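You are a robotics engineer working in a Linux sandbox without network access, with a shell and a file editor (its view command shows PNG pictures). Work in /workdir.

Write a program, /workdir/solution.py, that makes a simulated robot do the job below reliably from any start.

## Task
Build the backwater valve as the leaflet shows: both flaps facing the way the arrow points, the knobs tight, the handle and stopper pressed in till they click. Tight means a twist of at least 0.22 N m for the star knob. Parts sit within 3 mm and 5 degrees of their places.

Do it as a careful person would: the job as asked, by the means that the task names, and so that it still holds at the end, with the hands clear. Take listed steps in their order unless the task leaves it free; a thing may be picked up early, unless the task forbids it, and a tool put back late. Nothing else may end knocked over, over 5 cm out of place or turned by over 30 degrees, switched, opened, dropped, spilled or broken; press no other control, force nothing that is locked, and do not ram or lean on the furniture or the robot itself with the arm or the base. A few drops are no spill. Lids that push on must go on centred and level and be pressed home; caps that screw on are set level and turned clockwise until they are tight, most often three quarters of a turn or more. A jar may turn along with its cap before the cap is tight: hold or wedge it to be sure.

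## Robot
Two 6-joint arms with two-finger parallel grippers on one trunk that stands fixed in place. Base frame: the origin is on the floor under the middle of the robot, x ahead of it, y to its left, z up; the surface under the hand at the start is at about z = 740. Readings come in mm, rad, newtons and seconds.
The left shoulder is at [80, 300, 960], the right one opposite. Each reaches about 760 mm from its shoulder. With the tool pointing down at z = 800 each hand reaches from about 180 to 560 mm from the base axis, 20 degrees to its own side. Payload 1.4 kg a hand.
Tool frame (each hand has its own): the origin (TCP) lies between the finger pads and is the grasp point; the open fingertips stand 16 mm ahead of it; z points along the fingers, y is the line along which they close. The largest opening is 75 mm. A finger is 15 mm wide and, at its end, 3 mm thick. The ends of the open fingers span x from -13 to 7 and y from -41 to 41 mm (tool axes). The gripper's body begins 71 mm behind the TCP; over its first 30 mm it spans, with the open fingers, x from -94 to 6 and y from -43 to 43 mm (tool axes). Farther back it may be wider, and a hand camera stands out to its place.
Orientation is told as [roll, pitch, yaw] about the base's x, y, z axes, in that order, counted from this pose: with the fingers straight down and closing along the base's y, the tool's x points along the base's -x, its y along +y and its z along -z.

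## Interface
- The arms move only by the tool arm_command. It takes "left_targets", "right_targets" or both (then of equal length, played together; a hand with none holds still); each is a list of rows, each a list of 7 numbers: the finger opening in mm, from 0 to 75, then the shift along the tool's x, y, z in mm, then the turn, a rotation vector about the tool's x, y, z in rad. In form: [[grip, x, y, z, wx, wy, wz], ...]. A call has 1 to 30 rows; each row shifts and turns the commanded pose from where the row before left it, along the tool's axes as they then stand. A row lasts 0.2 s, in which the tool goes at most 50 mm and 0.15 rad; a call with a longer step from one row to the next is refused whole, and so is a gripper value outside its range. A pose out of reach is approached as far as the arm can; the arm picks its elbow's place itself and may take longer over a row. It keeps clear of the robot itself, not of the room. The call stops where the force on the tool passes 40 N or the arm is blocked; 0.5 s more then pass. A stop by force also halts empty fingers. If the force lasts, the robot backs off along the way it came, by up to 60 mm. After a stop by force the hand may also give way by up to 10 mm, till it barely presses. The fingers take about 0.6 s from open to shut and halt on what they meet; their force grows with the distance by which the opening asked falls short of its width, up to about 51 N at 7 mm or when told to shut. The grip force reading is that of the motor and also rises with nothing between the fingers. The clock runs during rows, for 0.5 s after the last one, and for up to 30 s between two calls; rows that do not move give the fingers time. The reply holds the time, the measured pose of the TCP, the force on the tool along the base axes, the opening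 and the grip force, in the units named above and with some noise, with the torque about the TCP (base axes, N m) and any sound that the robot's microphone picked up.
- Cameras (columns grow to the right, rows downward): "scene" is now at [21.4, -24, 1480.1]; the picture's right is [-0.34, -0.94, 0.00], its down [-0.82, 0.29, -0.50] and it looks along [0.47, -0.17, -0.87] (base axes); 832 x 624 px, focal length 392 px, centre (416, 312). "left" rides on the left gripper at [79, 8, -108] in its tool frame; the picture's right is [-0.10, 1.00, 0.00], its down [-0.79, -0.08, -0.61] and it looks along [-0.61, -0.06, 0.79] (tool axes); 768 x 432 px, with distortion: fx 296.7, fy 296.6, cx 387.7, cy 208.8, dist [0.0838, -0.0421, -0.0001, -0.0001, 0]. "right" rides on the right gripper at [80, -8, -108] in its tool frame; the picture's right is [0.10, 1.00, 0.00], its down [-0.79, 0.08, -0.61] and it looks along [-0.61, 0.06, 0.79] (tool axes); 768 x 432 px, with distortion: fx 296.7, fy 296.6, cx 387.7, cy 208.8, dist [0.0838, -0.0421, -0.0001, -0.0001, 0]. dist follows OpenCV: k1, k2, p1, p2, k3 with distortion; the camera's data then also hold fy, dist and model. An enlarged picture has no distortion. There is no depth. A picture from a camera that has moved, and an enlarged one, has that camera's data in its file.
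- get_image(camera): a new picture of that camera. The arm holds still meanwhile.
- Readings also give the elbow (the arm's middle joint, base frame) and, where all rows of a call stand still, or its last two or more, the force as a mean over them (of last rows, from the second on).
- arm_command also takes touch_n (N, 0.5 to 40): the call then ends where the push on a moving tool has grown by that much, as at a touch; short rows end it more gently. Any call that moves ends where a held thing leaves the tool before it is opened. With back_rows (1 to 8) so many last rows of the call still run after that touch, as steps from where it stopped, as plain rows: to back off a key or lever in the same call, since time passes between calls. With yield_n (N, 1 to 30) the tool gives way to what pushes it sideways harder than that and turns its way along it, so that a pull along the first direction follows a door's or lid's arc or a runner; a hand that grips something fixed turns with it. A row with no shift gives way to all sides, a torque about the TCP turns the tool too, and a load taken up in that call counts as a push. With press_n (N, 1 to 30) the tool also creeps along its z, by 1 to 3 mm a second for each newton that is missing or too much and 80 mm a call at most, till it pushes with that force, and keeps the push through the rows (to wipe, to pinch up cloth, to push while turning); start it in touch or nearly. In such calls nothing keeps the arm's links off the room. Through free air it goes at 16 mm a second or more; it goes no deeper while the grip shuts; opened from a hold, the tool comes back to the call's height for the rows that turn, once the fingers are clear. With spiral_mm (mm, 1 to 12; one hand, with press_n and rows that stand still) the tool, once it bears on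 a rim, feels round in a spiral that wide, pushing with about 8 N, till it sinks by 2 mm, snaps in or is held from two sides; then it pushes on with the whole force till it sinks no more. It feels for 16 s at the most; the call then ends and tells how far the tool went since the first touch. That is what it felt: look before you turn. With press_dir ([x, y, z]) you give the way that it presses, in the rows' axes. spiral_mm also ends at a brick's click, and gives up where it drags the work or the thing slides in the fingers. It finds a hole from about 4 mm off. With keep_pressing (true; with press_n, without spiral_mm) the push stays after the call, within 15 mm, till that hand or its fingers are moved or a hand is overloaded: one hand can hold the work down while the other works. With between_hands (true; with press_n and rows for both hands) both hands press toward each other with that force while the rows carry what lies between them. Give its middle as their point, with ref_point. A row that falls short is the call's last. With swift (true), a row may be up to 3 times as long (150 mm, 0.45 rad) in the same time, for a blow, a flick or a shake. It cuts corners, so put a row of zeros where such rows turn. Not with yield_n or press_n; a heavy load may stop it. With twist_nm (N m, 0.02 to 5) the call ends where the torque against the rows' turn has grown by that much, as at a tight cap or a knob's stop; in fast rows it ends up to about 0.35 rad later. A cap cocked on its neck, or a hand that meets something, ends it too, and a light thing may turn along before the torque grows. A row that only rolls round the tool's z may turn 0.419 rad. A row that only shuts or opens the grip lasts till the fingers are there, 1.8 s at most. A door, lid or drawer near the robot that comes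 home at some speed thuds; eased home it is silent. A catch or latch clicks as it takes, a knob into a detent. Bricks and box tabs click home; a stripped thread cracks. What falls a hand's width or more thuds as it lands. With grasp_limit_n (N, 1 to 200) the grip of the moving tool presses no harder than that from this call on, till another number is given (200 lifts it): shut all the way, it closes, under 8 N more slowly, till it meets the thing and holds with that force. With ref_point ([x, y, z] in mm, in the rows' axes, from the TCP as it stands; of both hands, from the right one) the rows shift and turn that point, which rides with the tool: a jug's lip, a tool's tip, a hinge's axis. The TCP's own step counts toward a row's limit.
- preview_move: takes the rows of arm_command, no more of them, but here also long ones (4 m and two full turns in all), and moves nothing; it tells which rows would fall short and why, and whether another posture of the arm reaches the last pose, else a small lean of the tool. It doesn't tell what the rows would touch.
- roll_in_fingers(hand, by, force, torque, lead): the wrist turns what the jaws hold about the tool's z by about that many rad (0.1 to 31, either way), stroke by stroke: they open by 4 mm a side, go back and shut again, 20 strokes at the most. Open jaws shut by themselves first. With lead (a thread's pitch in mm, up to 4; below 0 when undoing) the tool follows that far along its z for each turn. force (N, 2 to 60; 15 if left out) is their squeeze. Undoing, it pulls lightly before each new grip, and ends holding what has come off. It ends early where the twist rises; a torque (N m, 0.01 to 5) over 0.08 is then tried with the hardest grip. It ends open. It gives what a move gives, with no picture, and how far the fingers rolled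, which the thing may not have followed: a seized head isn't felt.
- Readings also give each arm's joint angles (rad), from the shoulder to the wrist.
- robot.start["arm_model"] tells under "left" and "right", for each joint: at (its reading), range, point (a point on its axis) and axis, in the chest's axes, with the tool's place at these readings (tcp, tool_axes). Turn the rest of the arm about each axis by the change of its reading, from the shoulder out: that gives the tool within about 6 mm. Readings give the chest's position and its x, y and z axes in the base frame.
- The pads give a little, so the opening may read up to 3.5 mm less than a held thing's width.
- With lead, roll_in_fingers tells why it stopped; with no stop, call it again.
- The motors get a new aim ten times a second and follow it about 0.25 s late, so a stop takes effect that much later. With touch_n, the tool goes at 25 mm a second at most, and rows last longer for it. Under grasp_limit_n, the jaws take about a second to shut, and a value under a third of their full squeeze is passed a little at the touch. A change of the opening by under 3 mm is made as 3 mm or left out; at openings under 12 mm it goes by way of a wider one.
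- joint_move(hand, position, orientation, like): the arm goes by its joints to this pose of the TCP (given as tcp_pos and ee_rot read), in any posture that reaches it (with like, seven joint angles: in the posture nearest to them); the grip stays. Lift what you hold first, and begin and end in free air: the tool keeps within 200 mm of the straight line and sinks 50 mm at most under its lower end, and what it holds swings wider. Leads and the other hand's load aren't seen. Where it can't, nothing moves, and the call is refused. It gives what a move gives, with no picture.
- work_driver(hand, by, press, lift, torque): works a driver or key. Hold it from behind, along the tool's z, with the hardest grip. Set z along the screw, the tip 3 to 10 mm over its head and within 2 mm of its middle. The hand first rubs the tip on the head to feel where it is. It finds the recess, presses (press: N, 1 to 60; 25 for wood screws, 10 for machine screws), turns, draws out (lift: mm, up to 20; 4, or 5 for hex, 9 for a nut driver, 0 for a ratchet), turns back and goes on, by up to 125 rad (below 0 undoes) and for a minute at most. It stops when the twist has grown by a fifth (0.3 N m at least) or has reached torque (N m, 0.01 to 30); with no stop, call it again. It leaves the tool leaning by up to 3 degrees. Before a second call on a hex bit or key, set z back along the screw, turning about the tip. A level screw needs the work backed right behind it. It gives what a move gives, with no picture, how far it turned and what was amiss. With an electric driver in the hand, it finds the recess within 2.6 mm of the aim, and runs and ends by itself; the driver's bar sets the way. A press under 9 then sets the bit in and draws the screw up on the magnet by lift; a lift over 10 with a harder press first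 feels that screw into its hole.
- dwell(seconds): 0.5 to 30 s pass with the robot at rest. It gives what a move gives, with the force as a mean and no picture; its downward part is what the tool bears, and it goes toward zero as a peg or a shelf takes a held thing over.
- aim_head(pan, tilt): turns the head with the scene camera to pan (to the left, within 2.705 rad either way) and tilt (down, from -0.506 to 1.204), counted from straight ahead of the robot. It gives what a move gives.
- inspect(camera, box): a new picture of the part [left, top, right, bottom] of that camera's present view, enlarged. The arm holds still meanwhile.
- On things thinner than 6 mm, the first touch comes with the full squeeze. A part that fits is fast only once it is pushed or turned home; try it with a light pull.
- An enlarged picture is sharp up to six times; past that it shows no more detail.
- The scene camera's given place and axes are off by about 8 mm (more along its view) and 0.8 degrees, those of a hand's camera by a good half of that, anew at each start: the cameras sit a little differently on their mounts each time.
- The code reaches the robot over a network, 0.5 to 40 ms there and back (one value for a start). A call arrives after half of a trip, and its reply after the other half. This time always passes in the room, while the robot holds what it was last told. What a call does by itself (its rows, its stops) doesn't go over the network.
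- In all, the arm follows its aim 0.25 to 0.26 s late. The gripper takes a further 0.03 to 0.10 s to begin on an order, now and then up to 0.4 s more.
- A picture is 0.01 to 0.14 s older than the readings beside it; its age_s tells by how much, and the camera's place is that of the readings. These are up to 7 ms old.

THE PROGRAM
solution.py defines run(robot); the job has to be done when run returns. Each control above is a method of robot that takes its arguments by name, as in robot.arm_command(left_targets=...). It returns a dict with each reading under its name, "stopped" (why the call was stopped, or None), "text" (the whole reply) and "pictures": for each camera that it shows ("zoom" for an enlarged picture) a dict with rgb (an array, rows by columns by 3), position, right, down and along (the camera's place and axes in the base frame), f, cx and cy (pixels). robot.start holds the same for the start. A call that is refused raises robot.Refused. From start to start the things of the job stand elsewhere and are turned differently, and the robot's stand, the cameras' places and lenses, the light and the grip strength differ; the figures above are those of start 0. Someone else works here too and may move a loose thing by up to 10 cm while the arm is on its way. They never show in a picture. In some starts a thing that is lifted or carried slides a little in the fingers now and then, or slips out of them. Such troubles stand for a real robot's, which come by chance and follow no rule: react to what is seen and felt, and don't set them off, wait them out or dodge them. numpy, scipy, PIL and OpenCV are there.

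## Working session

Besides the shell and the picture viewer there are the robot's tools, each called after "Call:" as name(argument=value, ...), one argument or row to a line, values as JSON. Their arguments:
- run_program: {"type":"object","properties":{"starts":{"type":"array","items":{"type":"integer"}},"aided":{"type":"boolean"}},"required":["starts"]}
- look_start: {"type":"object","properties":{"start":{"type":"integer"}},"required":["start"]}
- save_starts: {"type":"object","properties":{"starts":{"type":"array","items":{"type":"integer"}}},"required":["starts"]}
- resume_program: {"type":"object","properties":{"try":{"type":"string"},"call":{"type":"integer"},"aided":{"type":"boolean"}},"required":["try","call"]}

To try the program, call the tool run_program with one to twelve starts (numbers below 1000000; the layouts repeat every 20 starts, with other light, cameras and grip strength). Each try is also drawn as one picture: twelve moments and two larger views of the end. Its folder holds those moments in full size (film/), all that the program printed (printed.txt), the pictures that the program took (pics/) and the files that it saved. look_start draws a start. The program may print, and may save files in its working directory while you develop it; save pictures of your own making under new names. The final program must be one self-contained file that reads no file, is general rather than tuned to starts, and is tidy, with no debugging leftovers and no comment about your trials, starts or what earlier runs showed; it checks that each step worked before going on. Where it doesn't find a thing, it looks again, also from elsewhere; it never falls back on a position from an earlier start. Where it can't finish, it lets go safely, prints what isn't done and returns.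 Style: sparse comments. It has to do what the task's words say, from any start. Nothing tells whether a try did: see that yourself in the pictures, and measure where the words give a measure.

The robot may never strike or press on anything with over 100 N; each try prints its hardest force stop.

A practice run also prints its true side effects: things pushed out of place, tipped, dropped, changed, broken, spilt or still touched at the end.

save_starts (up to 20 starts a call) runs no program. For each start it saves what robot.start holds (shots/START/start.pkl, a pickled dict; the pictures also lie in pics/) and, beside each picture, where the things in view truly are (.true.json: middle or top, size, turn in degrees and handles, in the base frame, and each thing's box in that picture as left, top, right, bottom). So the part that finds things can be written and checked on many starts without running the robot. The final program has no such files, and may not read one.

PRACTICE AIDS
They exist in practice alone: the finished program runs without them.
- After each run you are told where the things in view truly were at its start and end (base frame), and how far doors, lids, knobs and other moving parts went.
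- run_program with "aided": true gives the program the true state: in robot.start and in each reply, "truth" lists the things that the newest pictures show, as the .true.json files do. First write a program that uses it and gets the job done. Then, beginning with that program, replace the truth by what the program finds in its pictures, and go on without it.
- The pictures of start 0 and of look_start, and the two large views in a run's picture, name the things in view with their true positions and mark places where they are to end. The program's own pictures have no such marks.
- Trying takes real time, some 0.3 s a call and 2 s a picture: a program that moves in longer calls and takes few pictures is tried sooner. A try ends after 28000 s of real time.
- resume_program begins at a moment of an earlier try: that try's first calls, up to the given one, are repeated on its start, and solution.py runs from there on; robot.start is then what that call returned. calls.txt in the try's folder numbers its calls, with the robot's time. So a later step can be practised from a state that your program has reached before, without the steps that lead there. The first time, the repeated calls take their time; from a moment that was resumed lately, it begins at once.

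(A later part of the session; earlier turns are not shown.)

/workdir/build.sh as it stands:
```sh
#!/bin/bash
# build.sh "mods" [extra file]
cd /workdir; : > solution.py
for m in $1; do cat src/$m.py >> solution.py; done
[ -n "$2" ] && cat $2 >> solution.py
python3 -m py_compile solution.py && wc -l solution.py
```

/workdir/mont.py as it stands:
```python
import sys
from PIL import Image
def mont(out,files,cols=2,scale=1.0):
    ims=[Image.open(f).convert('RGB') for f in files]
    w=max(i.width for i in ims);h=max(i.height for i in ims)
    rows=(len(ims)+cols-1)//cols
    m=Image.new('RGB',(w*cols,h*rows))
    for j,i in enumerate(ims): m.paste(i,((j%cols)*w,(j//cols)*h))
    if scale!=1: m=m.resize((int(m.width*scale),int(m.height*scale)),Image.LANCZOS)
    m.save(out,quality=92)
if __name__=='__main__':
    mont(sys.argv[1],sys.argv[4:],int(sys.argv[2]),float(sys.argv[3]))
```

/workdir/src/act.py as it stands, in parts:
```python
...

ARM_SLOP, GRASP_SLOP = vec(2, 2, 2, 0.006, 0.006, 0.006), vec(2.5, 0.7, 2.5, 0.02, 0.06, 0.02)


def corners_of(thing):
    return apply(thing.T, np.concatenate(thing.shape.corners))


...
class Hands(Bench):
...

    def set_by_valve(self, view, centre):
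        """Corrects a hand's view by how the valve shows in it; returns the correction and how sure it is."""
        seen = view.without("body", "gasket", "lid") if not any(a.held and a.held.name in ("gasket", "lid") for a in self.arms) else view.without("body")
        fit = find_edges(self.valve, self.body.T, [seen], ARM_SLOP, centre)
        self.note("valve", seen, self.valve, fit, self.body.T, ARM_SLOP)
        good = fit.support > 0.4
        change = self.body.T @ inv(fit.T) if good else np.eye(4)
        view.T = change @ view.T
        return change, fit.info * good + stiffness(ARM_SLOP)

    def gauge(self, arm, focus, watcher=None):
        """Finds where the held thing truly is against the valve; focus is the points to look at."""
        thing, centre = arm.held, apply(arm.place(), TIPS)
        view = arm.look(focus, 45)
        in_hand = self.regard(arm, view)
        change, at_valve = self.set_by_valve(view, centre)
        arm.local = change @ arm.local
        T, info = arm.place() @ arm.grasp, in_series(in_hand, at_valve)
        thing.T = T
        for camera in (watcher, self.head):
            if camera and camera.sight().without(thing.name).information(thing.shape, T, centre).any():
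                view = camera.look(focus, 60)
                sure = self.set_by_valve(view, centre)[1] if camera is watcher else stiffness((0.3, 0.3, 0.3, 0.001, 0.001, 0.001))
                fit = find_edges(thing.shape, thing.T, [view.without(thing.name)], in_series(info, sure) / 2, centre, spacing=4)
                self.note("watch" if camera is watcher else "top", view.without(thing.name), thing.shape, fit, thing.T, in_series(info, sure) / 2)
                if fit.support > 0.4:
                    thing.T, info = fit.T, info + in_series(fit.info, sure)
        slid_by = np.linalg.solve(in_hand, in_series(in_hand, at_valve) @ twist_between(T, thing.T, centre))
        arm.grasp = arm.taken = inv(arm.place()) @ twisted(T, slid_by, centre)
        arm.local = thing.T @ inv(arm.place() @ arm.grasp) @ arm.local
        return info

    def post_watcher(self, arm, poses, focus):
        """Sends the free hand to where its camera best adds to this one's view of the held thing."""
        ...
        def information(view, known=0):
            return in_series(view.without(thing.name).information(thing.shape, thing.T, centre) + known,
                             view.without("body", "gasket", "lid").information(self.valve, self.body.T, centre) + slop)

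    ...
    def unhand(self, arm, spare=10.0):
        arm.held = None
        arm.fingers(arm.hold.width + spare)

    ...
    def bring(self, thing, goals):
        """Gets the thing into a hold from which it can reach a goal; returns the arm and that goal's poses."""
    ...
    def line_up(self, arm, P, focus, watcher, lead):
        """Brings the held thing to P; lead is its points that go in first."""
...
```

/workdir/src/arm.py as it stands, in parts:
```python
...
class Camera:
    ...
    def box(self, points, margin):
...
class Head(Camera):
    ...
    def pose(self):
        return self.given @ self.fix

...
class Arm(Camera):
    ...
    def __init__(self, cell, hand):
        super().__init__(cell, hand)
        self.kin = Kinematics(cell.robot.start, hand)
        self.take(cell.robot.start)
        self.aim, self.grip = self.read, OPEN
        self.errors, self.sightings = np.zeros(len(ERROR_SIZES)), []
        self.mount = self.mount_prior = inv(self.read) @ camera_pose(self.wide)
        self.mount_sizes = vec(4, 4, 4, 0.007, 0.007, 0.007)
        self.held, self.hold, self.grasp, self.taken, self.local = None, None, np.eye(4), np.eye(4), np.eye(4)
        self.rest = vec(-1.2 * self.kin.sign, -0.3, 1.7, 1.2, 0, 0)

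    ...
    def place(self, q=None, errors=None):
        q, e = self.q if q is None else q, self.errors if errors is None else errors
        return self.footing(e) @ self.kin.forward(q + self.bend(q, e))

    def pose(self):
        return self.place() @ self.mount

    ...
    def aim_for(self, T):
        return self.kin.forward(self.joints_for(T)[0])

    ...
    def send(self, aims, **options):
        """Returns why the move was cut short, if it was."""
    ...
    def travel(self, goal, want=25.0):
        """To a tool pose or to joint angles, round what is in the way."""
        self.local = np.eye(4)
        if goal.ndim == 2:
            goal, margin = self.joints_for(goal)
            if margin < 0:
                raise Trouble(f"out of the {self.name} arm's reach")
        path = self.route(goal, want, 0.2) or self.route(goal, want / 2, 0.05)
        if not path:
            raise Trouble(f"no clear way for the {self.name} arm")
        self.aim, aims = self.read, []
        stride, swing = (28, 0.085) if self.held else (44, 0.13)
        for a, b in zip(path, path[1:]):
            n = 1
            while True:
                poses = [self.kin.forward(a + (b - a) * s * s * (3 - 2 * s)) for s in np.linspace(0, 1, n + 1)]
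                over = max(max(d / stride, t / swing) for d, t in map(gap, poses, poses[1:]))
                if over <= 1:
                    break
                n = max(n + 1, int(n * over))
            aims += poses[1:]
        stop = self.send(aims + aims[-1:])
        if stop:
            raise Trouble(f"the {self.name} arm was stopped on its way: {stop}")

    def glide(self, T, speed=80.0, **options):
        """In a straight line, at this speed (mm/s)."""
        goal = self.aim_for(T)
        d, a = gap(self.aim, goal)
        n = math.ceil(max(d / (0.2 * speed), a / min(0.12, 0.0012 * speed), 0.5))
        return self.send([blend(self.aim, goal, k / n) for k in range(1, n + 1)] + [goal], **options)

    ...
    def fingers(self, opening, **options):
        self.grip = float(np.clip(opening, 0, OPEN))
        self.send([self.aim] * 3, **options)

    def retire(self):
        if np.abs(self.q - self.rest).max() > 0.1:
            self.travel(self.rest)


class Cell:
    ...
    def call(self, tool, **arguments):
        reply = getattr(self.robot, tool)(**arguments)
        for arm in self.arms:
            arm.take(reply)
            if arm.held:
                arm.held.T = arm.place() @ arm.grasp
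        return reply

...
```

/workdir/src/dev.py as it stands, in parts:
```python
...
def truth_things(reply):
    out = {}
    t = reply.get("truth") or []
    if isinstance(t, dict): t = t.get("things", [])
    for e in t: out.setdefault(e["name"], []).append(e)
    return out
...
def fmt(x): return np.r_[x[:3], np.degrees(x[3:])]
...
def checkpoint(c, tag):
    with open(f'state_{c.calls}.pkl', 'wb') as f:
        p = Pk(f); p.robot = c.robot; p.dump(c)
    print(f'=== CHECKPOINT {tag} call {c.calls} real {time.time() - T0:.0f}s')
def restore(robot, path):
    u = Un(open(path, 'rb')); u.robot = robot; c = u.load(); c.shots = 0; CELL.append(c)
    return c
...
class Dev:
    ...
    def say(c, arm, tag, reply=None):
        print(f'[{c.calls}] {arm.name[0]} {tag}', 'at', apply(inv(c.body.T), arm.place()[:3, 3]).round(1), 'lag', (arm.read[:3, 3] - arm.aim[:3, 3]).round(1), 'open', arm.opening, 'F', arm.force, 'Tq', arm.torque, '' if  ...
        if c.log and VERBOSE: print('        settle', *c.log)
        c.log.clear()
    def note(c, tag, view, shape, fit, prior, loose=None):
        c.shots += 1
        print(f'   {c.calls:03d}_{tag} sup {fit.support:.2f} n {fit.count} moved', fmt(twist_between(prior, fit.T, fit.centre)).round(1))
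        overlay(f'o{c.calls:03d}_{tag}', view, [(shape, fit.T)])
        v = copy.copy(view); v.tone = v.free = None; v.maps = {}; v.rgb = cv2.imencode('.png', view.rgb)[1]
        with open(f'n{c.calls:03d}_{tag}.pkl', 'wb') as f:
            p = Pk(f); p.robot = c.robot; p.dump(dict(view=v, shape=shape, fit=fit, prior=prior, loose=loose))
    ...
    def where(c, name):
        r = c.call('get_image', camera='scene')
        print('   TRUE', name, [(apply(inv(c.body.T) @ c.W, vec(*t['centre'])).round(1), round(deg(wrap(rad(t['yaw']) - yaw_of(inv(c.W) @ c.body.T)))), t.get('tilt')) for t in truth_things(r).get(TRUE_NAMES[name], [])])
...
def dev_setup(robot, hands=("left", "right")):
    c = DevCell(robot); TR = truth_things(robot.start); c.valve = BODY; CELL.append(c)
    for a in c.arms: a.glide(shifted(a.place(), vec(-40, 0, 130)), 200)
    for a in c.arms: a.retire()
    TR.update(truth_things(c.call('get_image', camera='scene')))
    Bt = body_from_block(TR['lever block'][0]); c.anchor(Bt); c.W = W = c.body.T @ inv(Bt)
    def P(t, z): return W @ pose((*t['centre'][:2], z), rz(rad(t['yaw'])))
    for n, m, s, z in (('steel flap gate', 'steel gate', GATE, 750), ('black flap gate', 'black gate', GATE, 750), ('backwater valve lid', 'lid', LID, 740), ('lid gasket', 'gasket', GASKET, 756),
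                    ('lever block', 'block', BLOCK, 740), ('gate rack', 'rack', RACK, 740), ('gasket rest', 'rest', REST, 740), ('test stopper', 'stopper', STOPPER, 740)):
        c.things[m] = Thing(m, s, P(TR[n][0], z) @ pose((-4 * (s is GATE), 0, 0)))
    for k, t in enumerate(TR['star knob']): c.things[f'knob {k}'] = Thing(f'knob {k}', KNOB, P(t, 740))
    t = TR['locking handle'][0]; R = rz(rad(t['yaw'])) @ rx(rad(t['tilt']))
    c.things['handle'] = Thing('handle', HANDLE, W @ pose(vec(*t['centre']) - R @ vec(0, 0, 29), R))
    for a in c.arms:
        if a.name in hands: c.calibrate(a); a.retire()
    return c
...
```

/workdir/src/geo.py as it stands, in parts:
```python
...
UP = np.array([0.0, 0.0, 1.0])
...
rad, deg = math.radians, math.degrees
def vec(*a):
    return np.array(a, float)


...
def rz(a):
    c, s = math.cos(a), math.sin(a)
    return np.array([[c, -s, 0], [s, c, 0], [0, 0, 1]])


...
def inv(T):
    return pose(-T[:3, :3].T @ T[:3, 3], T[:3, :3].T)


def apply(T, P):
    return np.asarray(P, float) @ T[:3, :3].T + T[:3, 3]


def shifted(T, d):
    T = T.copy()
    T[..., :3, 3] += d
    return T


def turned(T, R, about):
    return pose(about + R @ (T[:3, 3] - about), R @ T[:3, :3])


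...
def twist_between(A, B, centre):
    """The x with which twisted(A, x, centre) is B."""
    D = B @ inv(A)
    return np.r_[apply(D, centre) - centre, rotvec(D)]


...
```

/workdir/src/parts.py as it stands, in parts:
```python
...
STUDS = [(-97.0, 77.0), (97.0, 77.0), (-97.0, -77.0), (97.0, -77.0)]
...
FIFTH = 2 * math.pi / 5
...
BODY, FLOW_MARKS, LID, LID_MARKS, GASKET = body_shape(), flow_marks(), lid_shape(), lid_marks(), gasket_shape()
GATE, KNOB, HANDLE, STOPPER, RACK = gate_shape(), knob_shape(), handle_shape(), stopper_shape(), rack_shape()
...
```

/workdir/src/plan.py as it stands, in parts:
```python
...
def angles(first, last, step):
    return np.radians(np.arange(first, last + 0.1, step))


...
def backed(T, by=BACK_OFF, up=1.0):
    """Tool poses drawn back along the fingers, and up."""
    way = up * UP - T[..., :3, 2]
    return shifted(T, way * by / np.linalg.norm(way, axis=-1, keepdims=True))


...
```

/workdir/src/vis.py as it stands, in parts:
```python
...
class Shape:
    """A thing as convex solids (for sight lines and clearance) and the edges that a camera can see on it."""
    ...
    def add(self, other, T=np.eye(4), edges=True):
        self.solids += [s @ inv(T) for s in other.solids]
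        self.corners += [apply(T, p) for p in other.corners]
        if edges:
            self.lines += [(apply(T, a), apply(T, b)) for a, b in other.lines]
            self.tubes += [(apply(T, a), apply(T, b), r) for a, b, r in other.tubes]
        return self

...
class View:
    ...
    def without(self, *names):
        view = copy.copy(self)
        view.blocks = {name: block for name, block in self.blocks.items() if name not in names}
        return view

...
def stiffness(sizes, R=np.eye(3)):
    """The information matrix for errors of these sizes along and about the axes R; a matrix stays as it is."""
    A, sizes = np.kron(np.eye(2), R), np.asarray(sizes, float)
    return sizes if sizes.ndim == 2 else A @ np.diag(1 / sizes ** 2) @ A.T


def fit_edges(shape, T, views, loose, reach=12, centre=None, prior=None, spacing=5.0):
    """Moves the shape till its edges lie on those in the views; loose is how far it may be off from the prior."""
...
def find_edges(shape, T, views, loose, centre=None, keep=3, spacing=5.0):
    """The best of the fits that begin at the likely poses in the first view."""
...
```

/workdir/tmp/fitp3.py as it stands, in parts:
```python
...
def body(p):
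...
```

```bash
cd /workdir/runs/012_start2 && head -78 printed.txt | cut -c1-175 | sed 's/  */ /g'; python3 ../../mont.py ../../tmp/a.jpg 2 0.8 $(ls o*watch.jpg | sed -n '1p;4p') $(ls o*spot.jpg | sed -n '3p;4p')
```

```text
 009_body sup 0.88 n 810 moved [ 4.4 -3.4 0.7 -2.1 0.6 3. ]
 011_body sup 0.84 n 544 moved [-4.3 0.6 0.9 1.7 -0.4 -2.2]
 013_body sup 0.93 n 629 moved [-0.5 -2. -1.8 0.1 1.7 0.9]
 015_body sup 0.85 n 668 moved [-0.1 -1.3 -2.3 -0.1 -0.2 0. ]
 017_body sup 0.92 n 639 moved [-0.6 0.3 -1.1 -0.1 0.1 -0.1]
 020_body sup 0.89 n 596 moved [ 0.7 0.6 -0. -0.1 0.1 0. ]
 022_body sup 0.89 n 561 moved [ 0.6 2.2 -2. -0.2 -0.3 0.1]
 024_body sup 0.90 n 606 moved [ 1.5 1.6 1. -0.1 0.3 0. ]
 028_body sup 0.86 n 781 moved [ 3.4 -1.9 -3.6 -0.1 1.6 -2.7]
 030_body sup 0.85 n 508 moved [-7.1 2. 3.6 -0.1 -0.7 1.6]
 032_body sup 0.88 n 665 moved [-0.3 -1.5 -1.3 0.3 0.8 -0.6]
 034_body sup 0.86 n 545 moved [ 0.1 -0.9 0.5 -0.2 0.2 0. ]
 036_body sup 0.86 n 748 moved [-0.3 0.7 0.2 -0. 0.1 -0.2]
 039_body sup 0.86 n 678 moved [ 0.9 -1.9 -0.3 -0. 0.2 -0.5]
 041_body sup 0.90 n 593 moved [ 0.6 -0.1 -1.3 0. 0.1 0.1]
 043_body sup 0.86 n 748 moved [-0. -1.7 -0. -0.2 0. 0.1]
=== CHECKPOINT setup call 44 real 73s
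PLAN Rw44([-7,0,125] 90) PASS t39 Lw6([0,-41,97] 60) put-100
 048_spot sup 0.69 n 105 moved [-2.1 -1.1 3. 0.1 -0. 0.4]
[50] r reach at [-242.2 -25.9 5.4] lag [-0.1 0.2 -0.4] open 58.1 F [-0.5 -2.4 1.1] Tq [0. 0.05 0.01] 
 settle [-2.7 -1.3 1.4 0.2 -0.4 -0.1] [-0.1 0.2 -0.4 0.2 -0.3 0. ]
 051_spot sup 0.56 n 170 moved [ 2.5 0. -2.8 -0.1 -0.3 -1.1]
[56] r reach at [-243.2 -5.6 -14.7] lag [0.3 0.2 0.1] open 58.1 F [-2.5 -1.1 2. ] Tq [ 0.04 0.02 -0.01] 
 settle [ 1.3 1.7 1.7 -0.1 -0. 0.1] [ 0.7 0.8 0.8 1.5 -1. 0.5] [ 0.1 1. 1. 0.6 -0.2 0.2] [-0.2 0.6 0.9 0.9 -0.2 0.4] [ 0.3 0.2 0.1 0.2 -0.1 0.2]
[57] r clasp at [-243.3 -5.4 -14.4] lag [0.5 0.3 0.5] open 43.5 F [ 0.2 -0.1 0.3] Tq [0.13 0.02 0. ] 
[58] r lift at [-242.2 -5.2 21.9] lag [ 0.1 -1.4 -13.6] open 43.5 F [ 0.3 0.8 -4. ] Tq [ 0.01 -0.05 0.03] 
 059_held sup 0.57 n 236 moved [-1.7 -0. -0.3 0. -2.3 0.2]
PLAN PASS t39 Lw6([0,-41,97] 60) put-100
 062_held sup 0.52 n 288 moved [-1.6 -1.5 0.5 1.5 -2. -1.1]
 065_spot sup 0.63 n 259 moved [ 4.3 -4.5 0.5 -1.1 0.5 0.4]
[68] l reach at [ -80.8 -205.8 174.7] lag [-0.3 0.2 -0.5] open 26.5 F [0.3 0.8 0.6] Tq [ 0.02 -0.02 -0.04] 
 settle [ 2.6 0.6 -0.2 0.7 -0.1 0. ] [-0.2 1.4 -2.8 0.3 0. 0. ] [-0.3 0.2 -0.5 0. -0.2 -0.2]
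 069_spot sup 0.58 n 254 moved [-0.7 1. 1.3 -0.5 -0.3 0.4]
[75] l reach at [ -64.9 -202.1 156.2] lag [-0.1 0.2 -0.2] open 26.5 F [0.1 0. 0.9] Tq [0.02 0.03 0. ] 
 settle [-0.4 0.6 1.9 -0.3 0.3 -0.4] [ 0. -0.9 -0.8 -0.2 -0.4 0.3] [ 0. -0.9 -0.8 -0.2 -0.4 0.3] [ 1.3 -0.7 0.5 -0.2 0.1 0.4] [ 0.7 0.2 -1. -0.1 0.6 0.4]
[76] l clasp at [ -65.3 -201.8 156.2] lag [ 0.2 0.6 -0.2] open 5.8 F [0.8 0.5 0.3] Tq [-0.02 0. 0.02] 
[78] r back at [ 19.5 -196.9 186.3] lag [-1.7 -2.9 -0.4] open 53.7 F [ 0.5 -0.2 -0.1] Tq [ 0. -0.05 0.04] 
 080_held sup 0.61 n 210 moved [-0.6 2.6 3.4 -1.8 -1.4 1.3]
PLAN put-100
=== CHECKPOINT steel gate held call 80 real 137s
 watcher 2.2396600659888 [0.51 0.52 0.52 0.53 0.55] 27
 089_held sup 0.64 n 188 moved [-1.3 -0. 0.1 -0.3 -1.1 0.9]
 089_valve sup 0.91 n 212 moved [ 0.5 1.6 2.2 -0.1 -0.2 0.3]
 090_valve sup 0.87 n 301 moved [ 0. 1.6 0.1 0.1 -0. 0.1]
 090_watch sup 0.56 n 387 moved [-3.6 0. -1. 0.2 2.1 -0.6]
[90] l line up at [-43.2 -51.7 105.7] lag [-0.5 -0.3 -1.9] open 5.8 F [ 1.8 -2.2 -0.7] Tq [ 0.02 0.15 -0.03] (np.float64(8.69), 0.37)
 settle [-4.8 0.9 -2.1 1.1 3. -1.8] [-0.6 -0.5 -1.3 -0.2 -0.4 -0.1] [ 0.9 -0.7 0.2 -0.4 -0.5 0.2] [ 0.2 0.4 -1.1 0.5 -0. 0.5] [ 0.2 0.5 -1.1 0.5 -0. 0.5]
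 097_held sup 0.65 n 196 moved [-1.3 -0.1 2.9 -0.3 -2.9 -0.2]
 097_valve sup 0.90 n 200 moved [-1.7 -1.5 -0.7 0. -0.1 -0.1]
 098_valve sup 0.88 n 315 moved [0.1 1.5 0.1 0.1 0. 0.1]
 098_watch sup 0.59 n 357 moved [ 0.4 0.4 -3. 0.3 2.7 -0.4]
[98] l line up at [-46.9 -49.2 111.2] lag [-0.8 -0. -1.9] open 5.8 F [-0.7 0.2 -3. ] Tq [-0.03 0.06 -0.01] (np.float64(1.77), 0.44)
 settle [ 0.8 -0.9 -2.3 0.3 0.8 -0.7] [-1.4 0.9 -0.7 -0. 0.3 -0. ] [-0.1 0.4 2.2 -0.4 -0. -0. ] [-0.3 0.1 1.7 -0.4 -0. -0.2] [-0.4 0.2 -0.1 0.4 -0.3 0.5]
 105_held sup 0.66 n 198 moved [-1.1 0. 3.7 -0.2 -1.6 -0.3]
 105_valve sup 0.91 n 199 moved [-0.3 1. -0.8 -0. -0.3 0. ]
 106_valve sup 0.88 n 314 moved [0.1 1.5 0.1 0.1 0. 0. ]
 106_watch sup 0.57 n 352 moved [ 0. 0.7 -4.1 0. 1.5 -0.2]
[106] l line up at [-44.3 -49.9 111.5] lag [ 0. -0.7 -0.6] open 5.8 F [-0.1 -0.1 -2. ] Tq [-0.01 0.11 -0.04] (np.float64(1.38), 0.43)
 settle [-1.3 -1.1 0.2 0.1 -0.6 -0.2] [ 0.2 0.5 1.4 0.1 -0.5 0.2] [-0.1 -0.1 -1.2 -0.3 0.2 -0. ] [ 0.4 -0.6 0.7 -0.3 0. 0. ] [ 0. -0.6 -0.5 0.1 0.2 -0.4]
[115] l settled at [-44.9 -49.6 112. ] lag [-0.1 -0.3 0.3] open 5.8 F [ 0.3 0.1 -0.9] Tq [0. 0.13 0.04] 0.2570924171882481
 settle [-0.7 -0.5 -0.7 0. 0.2 -0.4] [ 0.6 0.8 -1.6 0.4 -0.1 0.5] [ 0.7 0.5 -0.4 0.2 -0.2 0.5] [-0.1 0.7 -1.1 -0.3 0.3 0.2] [-0.3 -0.8 0.9 -0.5 0.1 -0.1] 
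 TRUE steel gate [(array([-43., -0., 73.]), 1, 0)]
[117] l down -10.0 at [-44.5 -49.7 94.6] lag [-0.2 -0.7 0.9] open 5.8 F [ 0.2 -0.3 -1.1] Tq [-0.01 0.1 -0.01] 
[ 0.05 -0.4 1.04 0.18 -0.14 -0.03]
[118] l down -25.0 at [-45.1 -48.6 78.6] lag [ 0.9 -0.1 -0.1] open 5.8 F [-0.8 0.8 -1. ] Tq [-0.02 0.1 -0.03] 
[ 1.09 0.54 0.01 0.31 -0.11 0.05]
[119] l down -60.0 at [-44.1 -48.7 45.6] lag [ 0.9 -1.1 1.9] open 5.8 F [-0.2 0. -1.9] Tq [-0.02 0.09 -0.14] 
[ 0.88 -0.04 1.95 0.69 0. -0.16]
[120] l down -100.0 at [-44.4 -48.5 6.9] lag [ 1.1 -0.8 3.2] open 5.8 F [-2.2 1.4 2.1] Tq [-0.11 0.21 -0.32] 
[ 1.58 1.04 3.55 1.09 -0.28 -0.02]
 TRUE steel gate [(array([-42., 1., -31.]), 0, 1)]
 TRUE steel gate [(array([-42., -0., -67.]), 0, 0)]
=== CHECKPOINT steel gate in call 127 real 198s
PLAN Lw44([-4,0,124] 38) PASS t49 Rw6([0,-41,97] 60) put-100
 130_spot sup 0.70 n 348 moved [-5.3 -0.9 0.2 0.2 -0.5 -0.7]
[136] l reach at [-244.5 51.7 18.2] lag [-1. -0.2 -0.9] open 58.1 F [ 3.2 -0.8 0.4] Tq [-0.03 0.02 0.01] 
 settle [ 0.1 0.3 1.2 -0.4 -0. 0.6] [ 0.8 -0.9 0.8 0.2 -0.2 0. ] [ 0.1 0.2 -2. 0.2 0.2 0. ] [-0.3 0.2 -1.1 0.2 0.2 0. ] [ 1. -0. 1.5 0.2 -0.3 0. ]
 137_spot sup 0.79 n 505 moved [ 1. 0.9 0.5 0. -0.8 0.1]
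```

View /workdir/tmp/a.jpg

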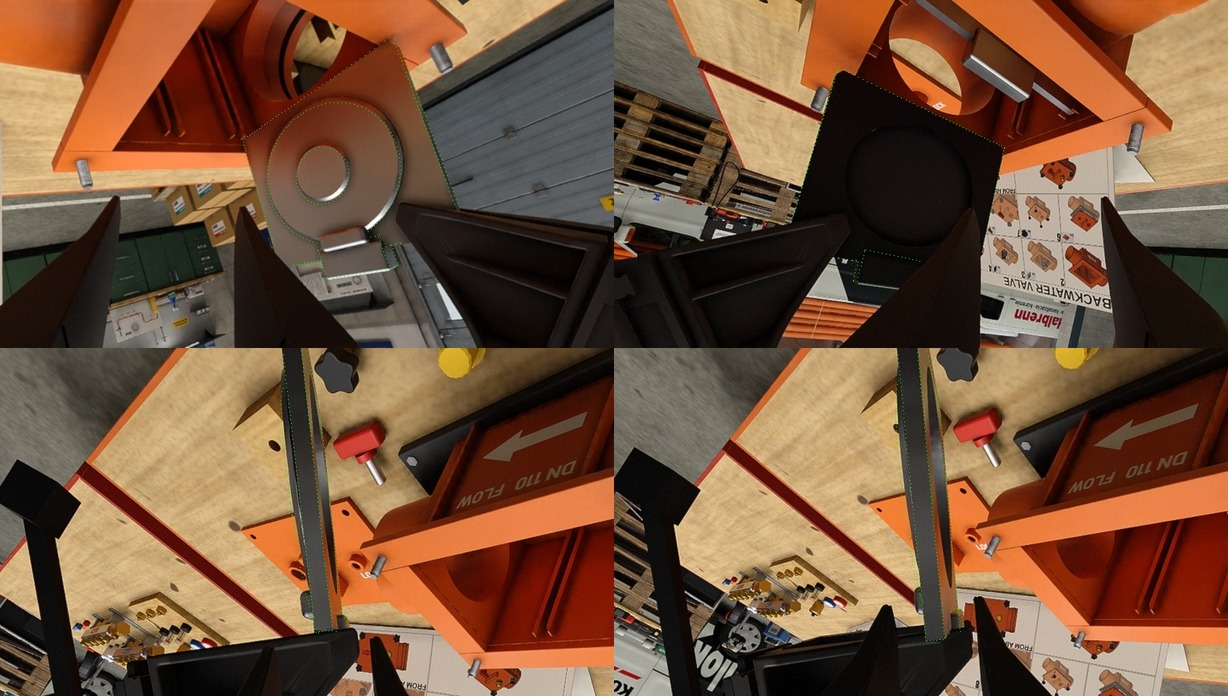

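```bash
cd /workdir
cat > tmp/e6.py <<'E'
def main(robot):
    global VERBOSE; VERBOSE = False
    c = restore(robot, '/workdir/runs/012_start2/state_203.pkl')
    at = lambda x, y, z, a=0: c.body.T @ pose((x, y, z), rz(a))
    holes = np.array([(x, y, 0) for x, y in STUDS])
    for name, goals in (('gasket', [(0, [at(0, 0, 35, a), at(0, 0, 8.5, a)]) for a in (0, math.pi)]), ('lid', [(0, [at(0, 0, 35), at(0, 0, 3)])])):
        t = c.things[name]
        arm, poses = c.bring(t, goals)
        checkpoint(c, name + ' held')
        arm.travel(shifted(poses[0], 10 * UP) @ inv(arm.grasp))
        focus = apply(c.body.T, holes + (0, 0, 15))
        w = c.post_watcher(arm, poses, focus)
        c.line_up(arm, shifted(poses[0], -10 * UP), focus, w, holes)
        c.where(name)
        for P in (shifted(poses[0], -22 * UP), poses[-1]):
            stop = arm.glide(P @ inv(arm.grasp), 15, touch_n=10)
            c.say(arm, f'down', stop); print(fmt(twist_between(P, t.T, apply(t.T, (0, 0, 0)))))
        c.gauge(arm, focus, w); print(fmt(twist_between(P, t.T, apply(t.T, (0, 0, 0)))))
        c.where(name)
        c.unhand(arm); t.T = shifted(poses[-1], -8.5 * UP * (name == 'gasket'))
        arm.glide(backed(arm.place(), 50)); w.retire(); arm.retire()
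        c.where(name)
        c.valve = Shape().add(c.valve).add(t.shape, inv(c.body.T) @ t.T)
        checkpoint(c, name + ' in')
E
./build.sh "geo vis parts hand arm cal plan act dev" tmp/e6.py
```

```text
1642 solution.py
```

Call:
resume_program(
  try="012_start2",
  call=203,
  aided=true,
)

```text
start 2: the program ran to its end; ended at 560 s after 147 calls; force stops 0; side effects: none; picture: runs/013_start2/film.png
truly, at the start (base frame, mm): steel flap gate middle [567.0, 204.0, 815.0], turned -178.0 degrees; black flap gate middle [637.0, 206.0, 815.0], turned -178.0 degrees; lid gasket middle [404.0, 229.0, 757.0], turned -90.0 degrees; backwater valve lid middle [600.0, -415.0, 758.0], turned 85.0 degrees; star knob middle [350.0, 65.0, 753.0], turned 76.0 degrees; star knob middle [357.0, -31.0, 753.0], turned 53.0 degrees; star knob middle [398.0, -177.0, 753.0], turned 10.0 degrees; star knob middle [416.0, 48.0, 753.0], turned -129.0 degrees; locking handle middle [481.0, -221.0, 752.0], turned -95.0 degrees; test stopper middle [434.0, -75.0, 756.0], turned -91.0 degrees; lever block middle [415.0, -290.0, 757.0], turned -90.0 degrees; gasket rest middle [404.0, 229.0, 748.0], turned -90.0 degrees; gate rack middle [607.0, 205.0, 762.0], turned 2.0 degrees
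truly, at the end (base frame, mm): steel flap gate middle [570.0, 2.0, 823.0], turned -90.0 degrees; black flap gate middle [571.0, -68.0, 823.0], turned -90.0 degrees; lid gasket middle [569.0, -41.0, 891.0], turned -90.0 degrees; backwater valve lid middle [571.0, -40.0, 911.0], turned -90.0 degrees; star knob middle [350.0, 65.0, 753.0], turned 76.0 degrees; star knob middle [357.0, -31.0, 753.0], turned 53.0 degrees; star knob middle [398.0, -177.0, 753.0], turned 10.0 degrees; star knob middle [416.0, 48.0, 753.0], turned -129.0 degrees; locking handle middle [481.0, -221.0, 752.0], turned -95.0 degrees; test stopper middle [434.0, -75.0, 756.0], turned -91.0 degrees
.01 -0.01  0.  ] 
   308_held sup 0.68 n 330 moved [-0.2  0.2  0.7 -0.1  0.2 -0.7]
PLAN put3
=== CHECKPOINT lid held call 308 real 404s
   watcher 0.4401410505943838 [0.26 0.27 0.29 0.3  0.31] 18
   318_held sup 0.70 n 322 moved [ 0.5 -0.9  0.7  0.2 -0.6  0.1]
   318_valve sup 0.00 n 0 moved [-0.  0.  0.  0.  0.  0.]
   319_valve sup 0.72 n 158 moved [-1.  -1.3 -0.1 -0.2 -0.2 -0.2]
   319_watch sup 0.82 n 578 moved [-2.   2.5 -2.1  0.1  0.8  0.3]
   320_top sup 0.82 n 577 moved [-2.5  1.5 -1.6 -0.   0.4  0.3]
[320] r line up at [-4.9 -2.1 51.4] lag [0.9 0.3 1.7] open 15.6 F [-1.1 -0.2 -3.6] Tq [ 0.03  0.   -0.02] (np.float64(3.54), 0.29)
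   324_held sup 0.71 n 321 moved [-0.1 -0.1  0.   0.  -0.1 -0.1]
   324_valve sup 0.00 n 0 moved [-0.  0.  0.  0.  0.  0.]
   325_valve sup 0.86 n 69 moved [ 2.9 -3.1 -1.4 -0.4 -0.1 -0.2]
   325_watch sup 0.83 n 568 moved [-2.7  2.   0.2  0.3  0.4  0.1]
   326_top sup 0.84 n 534 moved [ 0.4 -1.  -0.6 -0.   0.3  0.1]
[326] r line up at [-2.9 -1.  50. ] lag [-0.2 -0.  -0.8] open 15.6 F [ 0.5  0.7 -3.1] Tq [ 0.   -0.02 -0.01] (np.float64(1.09), 0.29)
   330_held sup 0.71 n 322 moved [-0.   0.   0.  -0.  -0.  -0.1]
   330_valve sup 0.00 n 0 moved [-0.  0.  0.  0.  0.  0.]
   331_valve sup 0.86 n 79 moved [ 3.  -2.8 -1.3 -0.4 -0.  -0.3]
   331_watch sup 0.83 n 570 moved [-2.5  1.8  0.1  0.4  0.2 -0. ]
   332_top sup 0.85 n 532 moved [ 0.4 -1.  -0.5 -0.   0.1 -0.1]
[332] r line up at [-2.7 -0.7 50.8] lag [-0.1 -0.3  0. ] open 15.6 F [ 4.5  2.1 -2.9] Tq [0.   0.04 0.02] (np.float64(1.18), 0.28)
[337] r settled at [-3.9 -0.7 51.4] lag [ 0.3 -0.1  0.2] open 15.6 F [-1.4 -0.7 -4.1] Tq [ 0.05  0.03 -0.01] 0.32661994276240863
   TRUE lid [(array([ 0.,  1., 43.]), 0, 0)]
[339] r down at [-3.2 -1.3 37.9] lag [-0.3 -0.8 -1.4] open 15.6 F [-3.1 -1.4 -3.6] Tq [-0.02  0.    0.05] 
[-0.43 -0.88 -1.36 -0.22  0.33 -0.  ]
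[340] r down at [-3.8 -0.9 29.3] lag [ 0.1 -0.2  0. ] open 15.6 F [ 1.8  0.9 -0.9] Tq [ 0.23 -0.17  0.03] 
[ 0.01 -0.19  0.03  0.    0.21  0.05]
   341_held sup 0.70 n 311 moved [ 0.1  0.  -0.   0.  -0.1  0.1]
   341_valve sup 0.78 n 13 moved [-1.   0.3 -1.1  0.   0.  -0. ]
   342_valve sup 0.83 n 160 moved [-0.5 -1.2 -0.4 -0.1 -0.3 -0.1]
   342_watch sup 0.80 n 511 moved [-0.3  1.7 -0.2  0.   0.4 -0.2]
   343_top sup 0.83 n 521 moved [-0.7  0.8 -0.3  0.  -0.  -0. ]
[0.53 0.27 0.81 0.04 0.06 0.11]
   TRUE lid [(array([ 0.,  1., 21.]), 0, 0)]
   TRUE lid [(array([ 0.,  1., 21.]), 0, 0)]
=== CHECKPOINT lid in call 350 real 470s
```

```bash
cd /workdir; head -62 runs/013_start2/printed.txt | cut -c1-170 | sed 's/  */ /g'; cd runs/013_start2; python3 ../../mont.py ../../tmp/a.jpg 2 0.8 o331_valve.jpg o332_top.jpg $(ls o*watch.jpg | head -1) $(ls o*held.jpg | head -1)
```

```text
PLAN Rw28([96,0,-1] 30) put8
 207_spot sup 0.83 n 574 moved [ 0.3 0.3 2.4 -0. 0.1 -0.4]
[211] r reach at [-173.8 -179.9 -95.3] lag [-0.2 0.3 0.5] open 39.4 F [-0.1 0.2 -0.1] Tq [-0.01 0.04 0.02] 
 212_spot sup 0.73 n 581 moved [ 1.5 -0.5 -0. 0.2 -0.1 -0. ]
[215] r reach at [-173. -171.6 -120.5] lag [ 0.2 0.2 -0.1] open 39.4 F [-0.6 0. -0.2] Tq [-0.01 -0.01 -0.01] 
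[216] r clasp at [-173. -171.4 -119.6] lag [0.4 0.2 0.8] open 27.2 F [0.6 0.4 1. ] Tq [-0.03 -0.06 0.02] 
[217] r lift at [-171.3 -171. -95.6] lag [ 0.4 -1.7 -0.9] open 27.2 F [-0.3 -0.4 -1.3] Tq [-0.03 0. 0.01] 
 218_held sup 0.65 n 518 moved [ 1.6 -0. 0.6 -0.2 -0.1 -0.2]
PLAN put8
=== CHECKPOINT gasket held call 218 real 262s
 watcher 0.2980197267378511 [0.18 0.2 0.21 0.21 0.21] 50
 225_held sup 0.72 n 472 moved [ 1.5 0.1 0.8 -0.2 -0. 0.1]
 225_valve sup 0.88 n 206 moved [ 0.2 1.3 0.6 -0. 0.1 0.1]
 226_valve sup 0.89 n 190 moved [-0.6 -1.1 0.4 0. -0. 0. ]
 226_watch sup 0.74 n 550 moved [-0.7 -0.2 0.2 -0.2 0.3 -0.2]
 227_top sup 0.81 n 838 moved [-0.1 0.2 -0.1 -0. 0.3 -0.1]
[227] r line up at [97. -7.9 36.6] lag [0.5 0.1 0.4] open 27.2 F [-1.9 -1.1 -2. ] Tq [-0.07 -0.03 0. ] (np.float64(1.09), 0.19)
 232_held sup 0.72 n 473 moved [ 0.1 -0. 0.1 -0.1 -0.1 0.1]
 232_valve sup 0.81 n 203 moved [ 0. -1.5 0.3 0. -0.4 -0.2]
 233_valve sup 0.86 n 189 moved [-0.5 -1. 0.3 0. -0.1 0. ]
 233_watch sup 0.75 n 548 moved [-1. -0.3 0. -0.1 0. -0.3]
 234_top sup 0.81 n 831 moved [-0.5 -0. -0.3 0.1 -0.1 -0.1]
[234] r line up at [94.7 -8.7 35.9] lag [-0.2 -0.1 -0.4] open 27.2 F [ 0.9 -0.5 -0.1] Tq [-0.03 -0.03 -0.02] (np.float64(1.67), 0.19)
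 241_held sup 0.71 n 460 moved [-0. 0. 0.1 -0. -0.1 0.1]
 241_valve sup 0.88 n 212 moved [ 0.2 -0.6 -0.7 -0.1 0.4 -0.1]
 242_valve sup 0.86 n 190 moved [-0.3 -0.9 0.3 0. -0.1 0.1]
 242_watch sup 0.74 n 552 moved [-0.6 -0.3 0.1 -0.1 0.4 -0.2]
 243_top sup 0.80 n 832 moved [-0. 0. -0.1 -0. 0.3 -0.1]
[243] r line up at [95.3 -8.3 37.7] lag [-0.1 0.1 0.3] open 26.9 F [-1.9 -0.8 -1.7] Tq [-0.06 0. -0.03] (np.float64(0.87), 0.19)
[254] r settled at [95.8 -7.5 35.9] lag [ 0.4 0.3 -0.8] open 26.9 F [ 0.1 -1.1 -0.9] Tq [-0.06 0. 0. ] 1.7387024774887359
 TRUE gasket [(array([ 0., -0., 25.]), 0, 0)]
[256] r down at [96.7 -8.5 24.8] lag [-0.6 -0.6 0.1] open 26.9 F [ 1.7 1.3 -1.1] Tq [-0.09 0.04 -0.07] 
[-0.54 -0.64 0.24 0.06 -0.14 -0.05]
[257] r down at [96.1 -8.1 21.3] lag [-0.2 -0. 1.1] open 26.9 F [-0.4 0. -0.9] Tq [-0.09 0.04 0.01] 
[-0.12 -0.03 1.26 0.06 -0.25 -0.05]
 258_held sup 0.77 n 393 moved [ 0.1 0.2 -0.1 0.1 -0.1 0.1]
 258_valve sup 0.76 n 183 moved [ 0.2 0.4 -0.2 -0. -0.1 -0.3]
 259_valve sup 0.80 n 189 moved [ 0.3 0. 2.1 -0.1 -0.1 0.1]
 259_watch sup 0.75 n 523 moved [-0.6 -0.9 -1.2 -0.1 0.2 -0.3]
 260_top sup 0.82 n 838 moved [-0. -0.3 -0.1 0. 0.1 -0.1]
[-0.57 -0.57 1.45 0.18 -0.12 0.13]
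 TRUE gasket [(array([ 1., -1., 11.]), 0, 0)]
 TRUE gasket [(array([ 1., -1., 1.]), 0, 0)]
=== CHECKPOINT gasket in call 267 real 350s
PLAN Rw14([-3,-5,16] 23) lay[ 466. -480.] Rw14([-3,9,18] 38) put3
 270_spot sup 0.75 n 379 moved [ 0.3 0.8 0.5 -0.1 0.3 0.1]
[275] r reach at [376.9 25.4 -96.7] lag [ 0.1 -0.2 -1. ] open 34.0 F [ 1.5 0.1 -0.2] Tq [-0.01 0.01 -0.03] 
 276_spot sup 0.75 n 331 moved [ 0.7 -1.3 0.4 -0. -0. -0. ]
[282] r reach at [ 378.1 29.6 -120.8] lag [-1.2 0.4 -1. ] open 34.0 F [ 1.5 -0.3 0. ] Tq [ 0.04 -0.02 0. ] 
[283] r clasp at [ 378.4 29.7 -121. ] lag [-1.1 0.1 -1.2] open 15.6 F [-0.7 0.5 -0.3] Tq [-0.01 -0.16 -0.02] 
[284] r lift at [377.3 25.4 -83. ] lag [-4.3 1. -6.9] open 15.6 F [ 0.1 0. -4.1] Tq [-0.02 0. 0.04] 
 285_held sup 0.70 n 346 moved [ 0.1 0.7 0.3 0. -0.2 -0. ]
PLAN lay[ 466. -480.] Rw14([-3,9,18] 38) put3
 288_held sup 0.73 n 349 moved [-0.9 0.3 0.3 0.1 -0.1 0. ]
[290] r lay at [ 445.7 -100.3 -118.2] lag [ 2.6 -0.9 5.3] open 15.6 F [-0.5 -0.8 -1.5] Tq [0.2 0.14 0.01] 
 293_spot sup 0.75 n 325 moved [ 1.8 -0.8 -0.6 0.8 -0.3 0.1]
PLAN Rw14([-3,9,18] 38) put3
 297_spot sup 0.71 n 300 moved [ 0. -0. 0.1 0.1 0.4 0.2]
[301] r reach at [436.8 -98.7 -97.4] lag [-0. 0.1 -0.8] open 33.7 F [-0.2 0.6 0. ] Tq [0.02 0. 0.02] 
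 302_spot sup 0.73 n 323 moved [ 0.2 -0. -0.3 0.1 0.2 -0.1]
[305] r reach at [ 444.6 -101.1 -121.5] lag [ 0.2 -0. -1. ] open 33.7 F [-0.1 0.2 -0.4] Tq [ 0.01 -0.02 0.01] 
[306] r clasp at [ 443.7 -101.3 -122.3] lag [-0. 0.8 -1.8] open 15.6 F [1.3 0.1 0. ] Tq [-0.11 -0.08 -0.03] 
```

View /workdir/tmp/a.jpg

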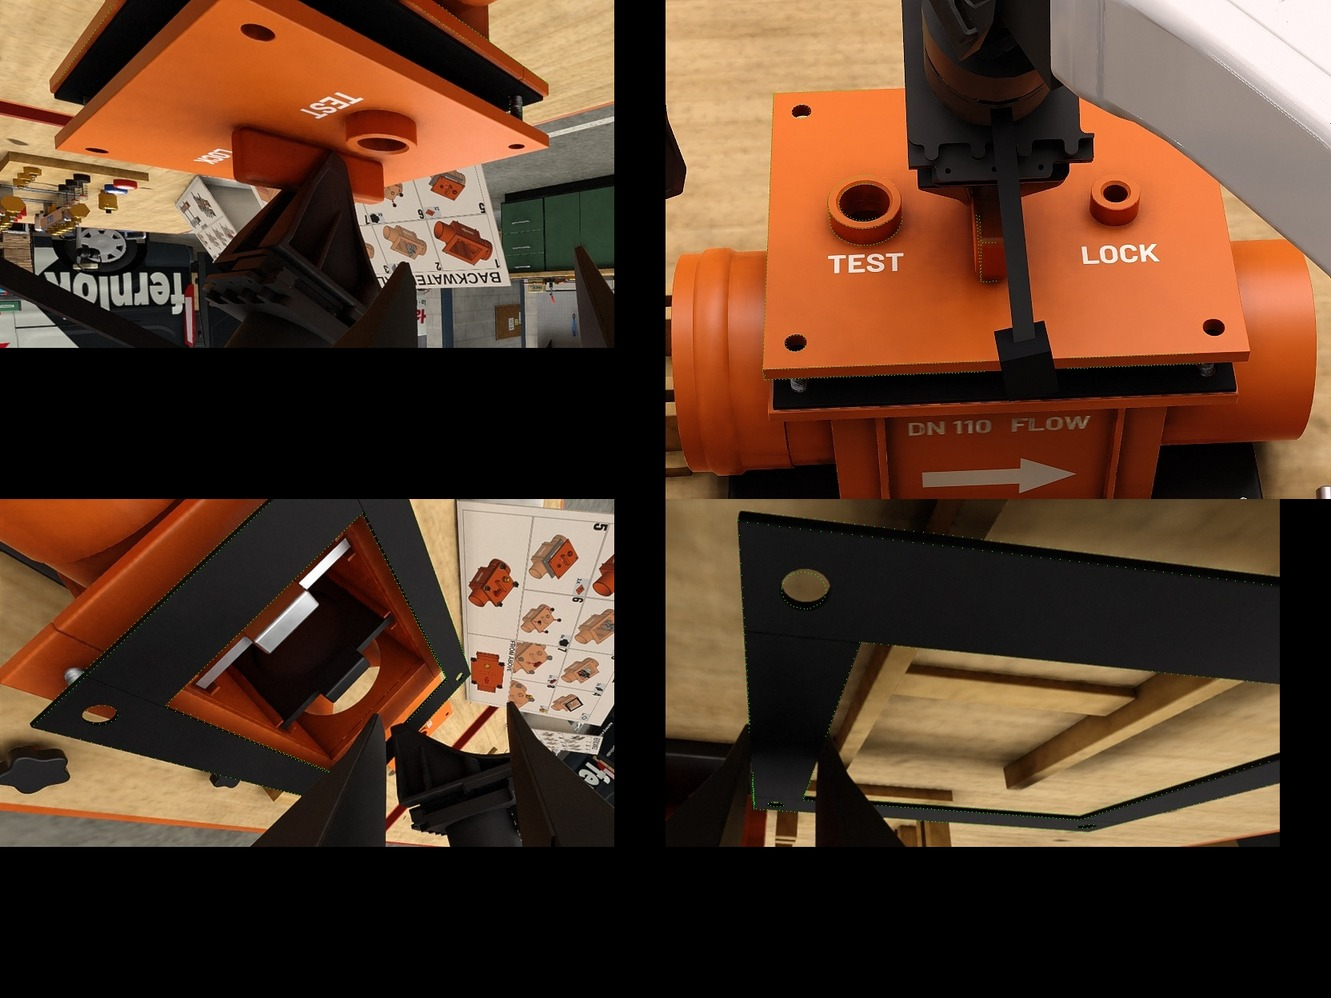

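```bash
cd /workdir && python3 - <<'E'
p='src/act.py';s=open(p).read()
a=s.index('    def set_by_valve');b=s.index('    def gauge')
s=s[:a]+'''    def set_by_valve(self, arm, view, centre):
        """Corrects an arm, and its view, by how the valve shows; returns how sure that is."""
        seen = view.without(*self.built)
        prior = stiffness(ARM_SLOP) if arm.sure is None else arm.sure
        fit = find_edges(self.valve, self.body.T, [seen], prior, centre)
        self.note("valve", seen, self.valve, fit, self.body.T, prior)
        if fit.support < 0.45:
            return prior
        change = self.body.T @ inv(fit.T)
        view.T, arm.local = change @ view.T, change @ arm.local
        return fit.info + stiffness(ARM_SLOP)

'''+s[b:]
s=s.replace('''        change, at_valve = self.set_by_valve(view, centre)
        arm.local = change @ arm.local
''','''        at_valve = self.set_by_valve(arm, view, centre)
''')
s=s.replace('''                sure = self.set_by_valve(view, centre)[1] if camera is watcher else stiffness((0.3, 0.3, 0.3, 0.001, 0.001, 0.001))
''','''                sure = HEAD_SURE
                if camera is watcher:
                    sure = watcher.sure = self.set_by_valve(watcher, view, centre)
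''')
s=s.replace('view.without("body", "gasket", "lid").information','view.without(*self.built).information')
s=s.replace("def corners_of","HEAD_SURE = stiffness((0.3, 0.3, 0.3, 0.001, 0.001, 0.001))\n\n\ndef corners_of",1).replace("0.02, 0.06, 0.02)\n\n\nHEAD","0.02, 0.06, 0.02)\nHEAD")
open(p,'w').write(s)
p='src/arm.py';s=open(p).read()
s=s.replace("        self.local = np.eye(4)\n        if goal","        self.local, self.sure = np.eye(4), None\n        if goal")
s=s.replace("        self.rest = vec(","        self.sure = None\n        self.rest = vec(")
open(p,'w').write(s)
p='src/dev.py';s=open(p).read()
s=s.replace("c.valve = BODY;","c.valve = BODY; c.built = ['body'];")
open(p,'w').write(s)
E
cat > tmp/e7.py <<'E'
def main(robot):
    global VERBOSE; VERBOSE = False
    c = restore(robot, '/workdir/runs/013_start2/state_350.pkl'); c.built = ['body', 'gasket', 'lid']
    for a in c.arms: a.sure = None
    at = lambda x, y, z, a=0: c.body.T @ pose((x, y, z), rz(a))
    def true_knob(x, y):
        r = c.call('inspect', camera='scene', box=c.head.box(apply(c.body.T, [(x, y, 20)]), 60)); out = []
        for t in truth_things(r).get('star knob', []):
            p = apply(inv(c.body.T) @ c.W, vec(*t['centre']))
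            if np.hypot(p[0] - x, p[1] - y) < 60: out.append((p.round(1), t['yaw'], t.get('tilt')))
        return out
    for name, (x, y) in (('knob 2', (97, -77)),):
        t = c.things[name]
        arm, poses = c.bring(t, [(0, [at(x, y, 35, a), at(x, y, 15, a), at(x, y, 15, a - FIFTH)]) for a in angles(0, 350, 10)])
        checkpoint(c, name + ' held')
        arm.travel(shifted(poses[0], 10 * UP) @ inv(arm.grasp))
        focus = apply(c.body.T, [(x, y, 0), (x, y, 50)])
        w = c.post_watcher(arm, poses, focus)
        P = shifted(poses[0], -11 * UP)
        c.line_up(arm, P, focus, w, np.array([(0, 0, 0), (0, 0, 12.)]))
        print('lean', deg(math.acos(-arm.place()[2, 2])), true_knob(x, y))
        checkpoint(c, name + ' over')
        stop = arm.glide(shifted(P, -12 * UP) @ inv(arm.grasp), 10, touch_n=5)
        c.say(arm, 'down', stop); print(fmt(twist_between(P, t.T, t.T[:3, 3])), true_knob(x, y))
        c.gauge(arm, focus, w); print(fmt(twist_between(P, t.T, t.T[:3, 3])))
        axis, start = apply(c.body.T, (x, y, 0)), arm.aim_for(shifted(P, (t.T[2, 3] - P[2, 3] - 2) * UP) @ inv(arm.grasp))
        T0 = shifted(P, (t.T[2, 3] - P[2, 3] - 2) * UP) @ inv(arm.grasp)
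        for k in range(12):
            T = shifted(T0, -0.25 * k * UP); arc = [arm.aim_for(turned(T, rz(-FIFTH * s), axis)) for s in np.linspace(0, 1, 10)]
            stop = arm.send(arc[1:] + arc[-1:]); c.say(arm, f'stroke {k}', stop); print('    ', true_knob(x, y))
            if stop: break
            arm.held = None; arm.fingers(50); arm.send(arc[::-1][1:] + arc[:1]); arm.fingers(0); c.say(arm, 'regrip')
        checkpoint(c, name + ' started')
E
./build.sh "geo vis parts hand arm cal plan act dev" tmp/e7.py
```

```text
1656 solution.py
```

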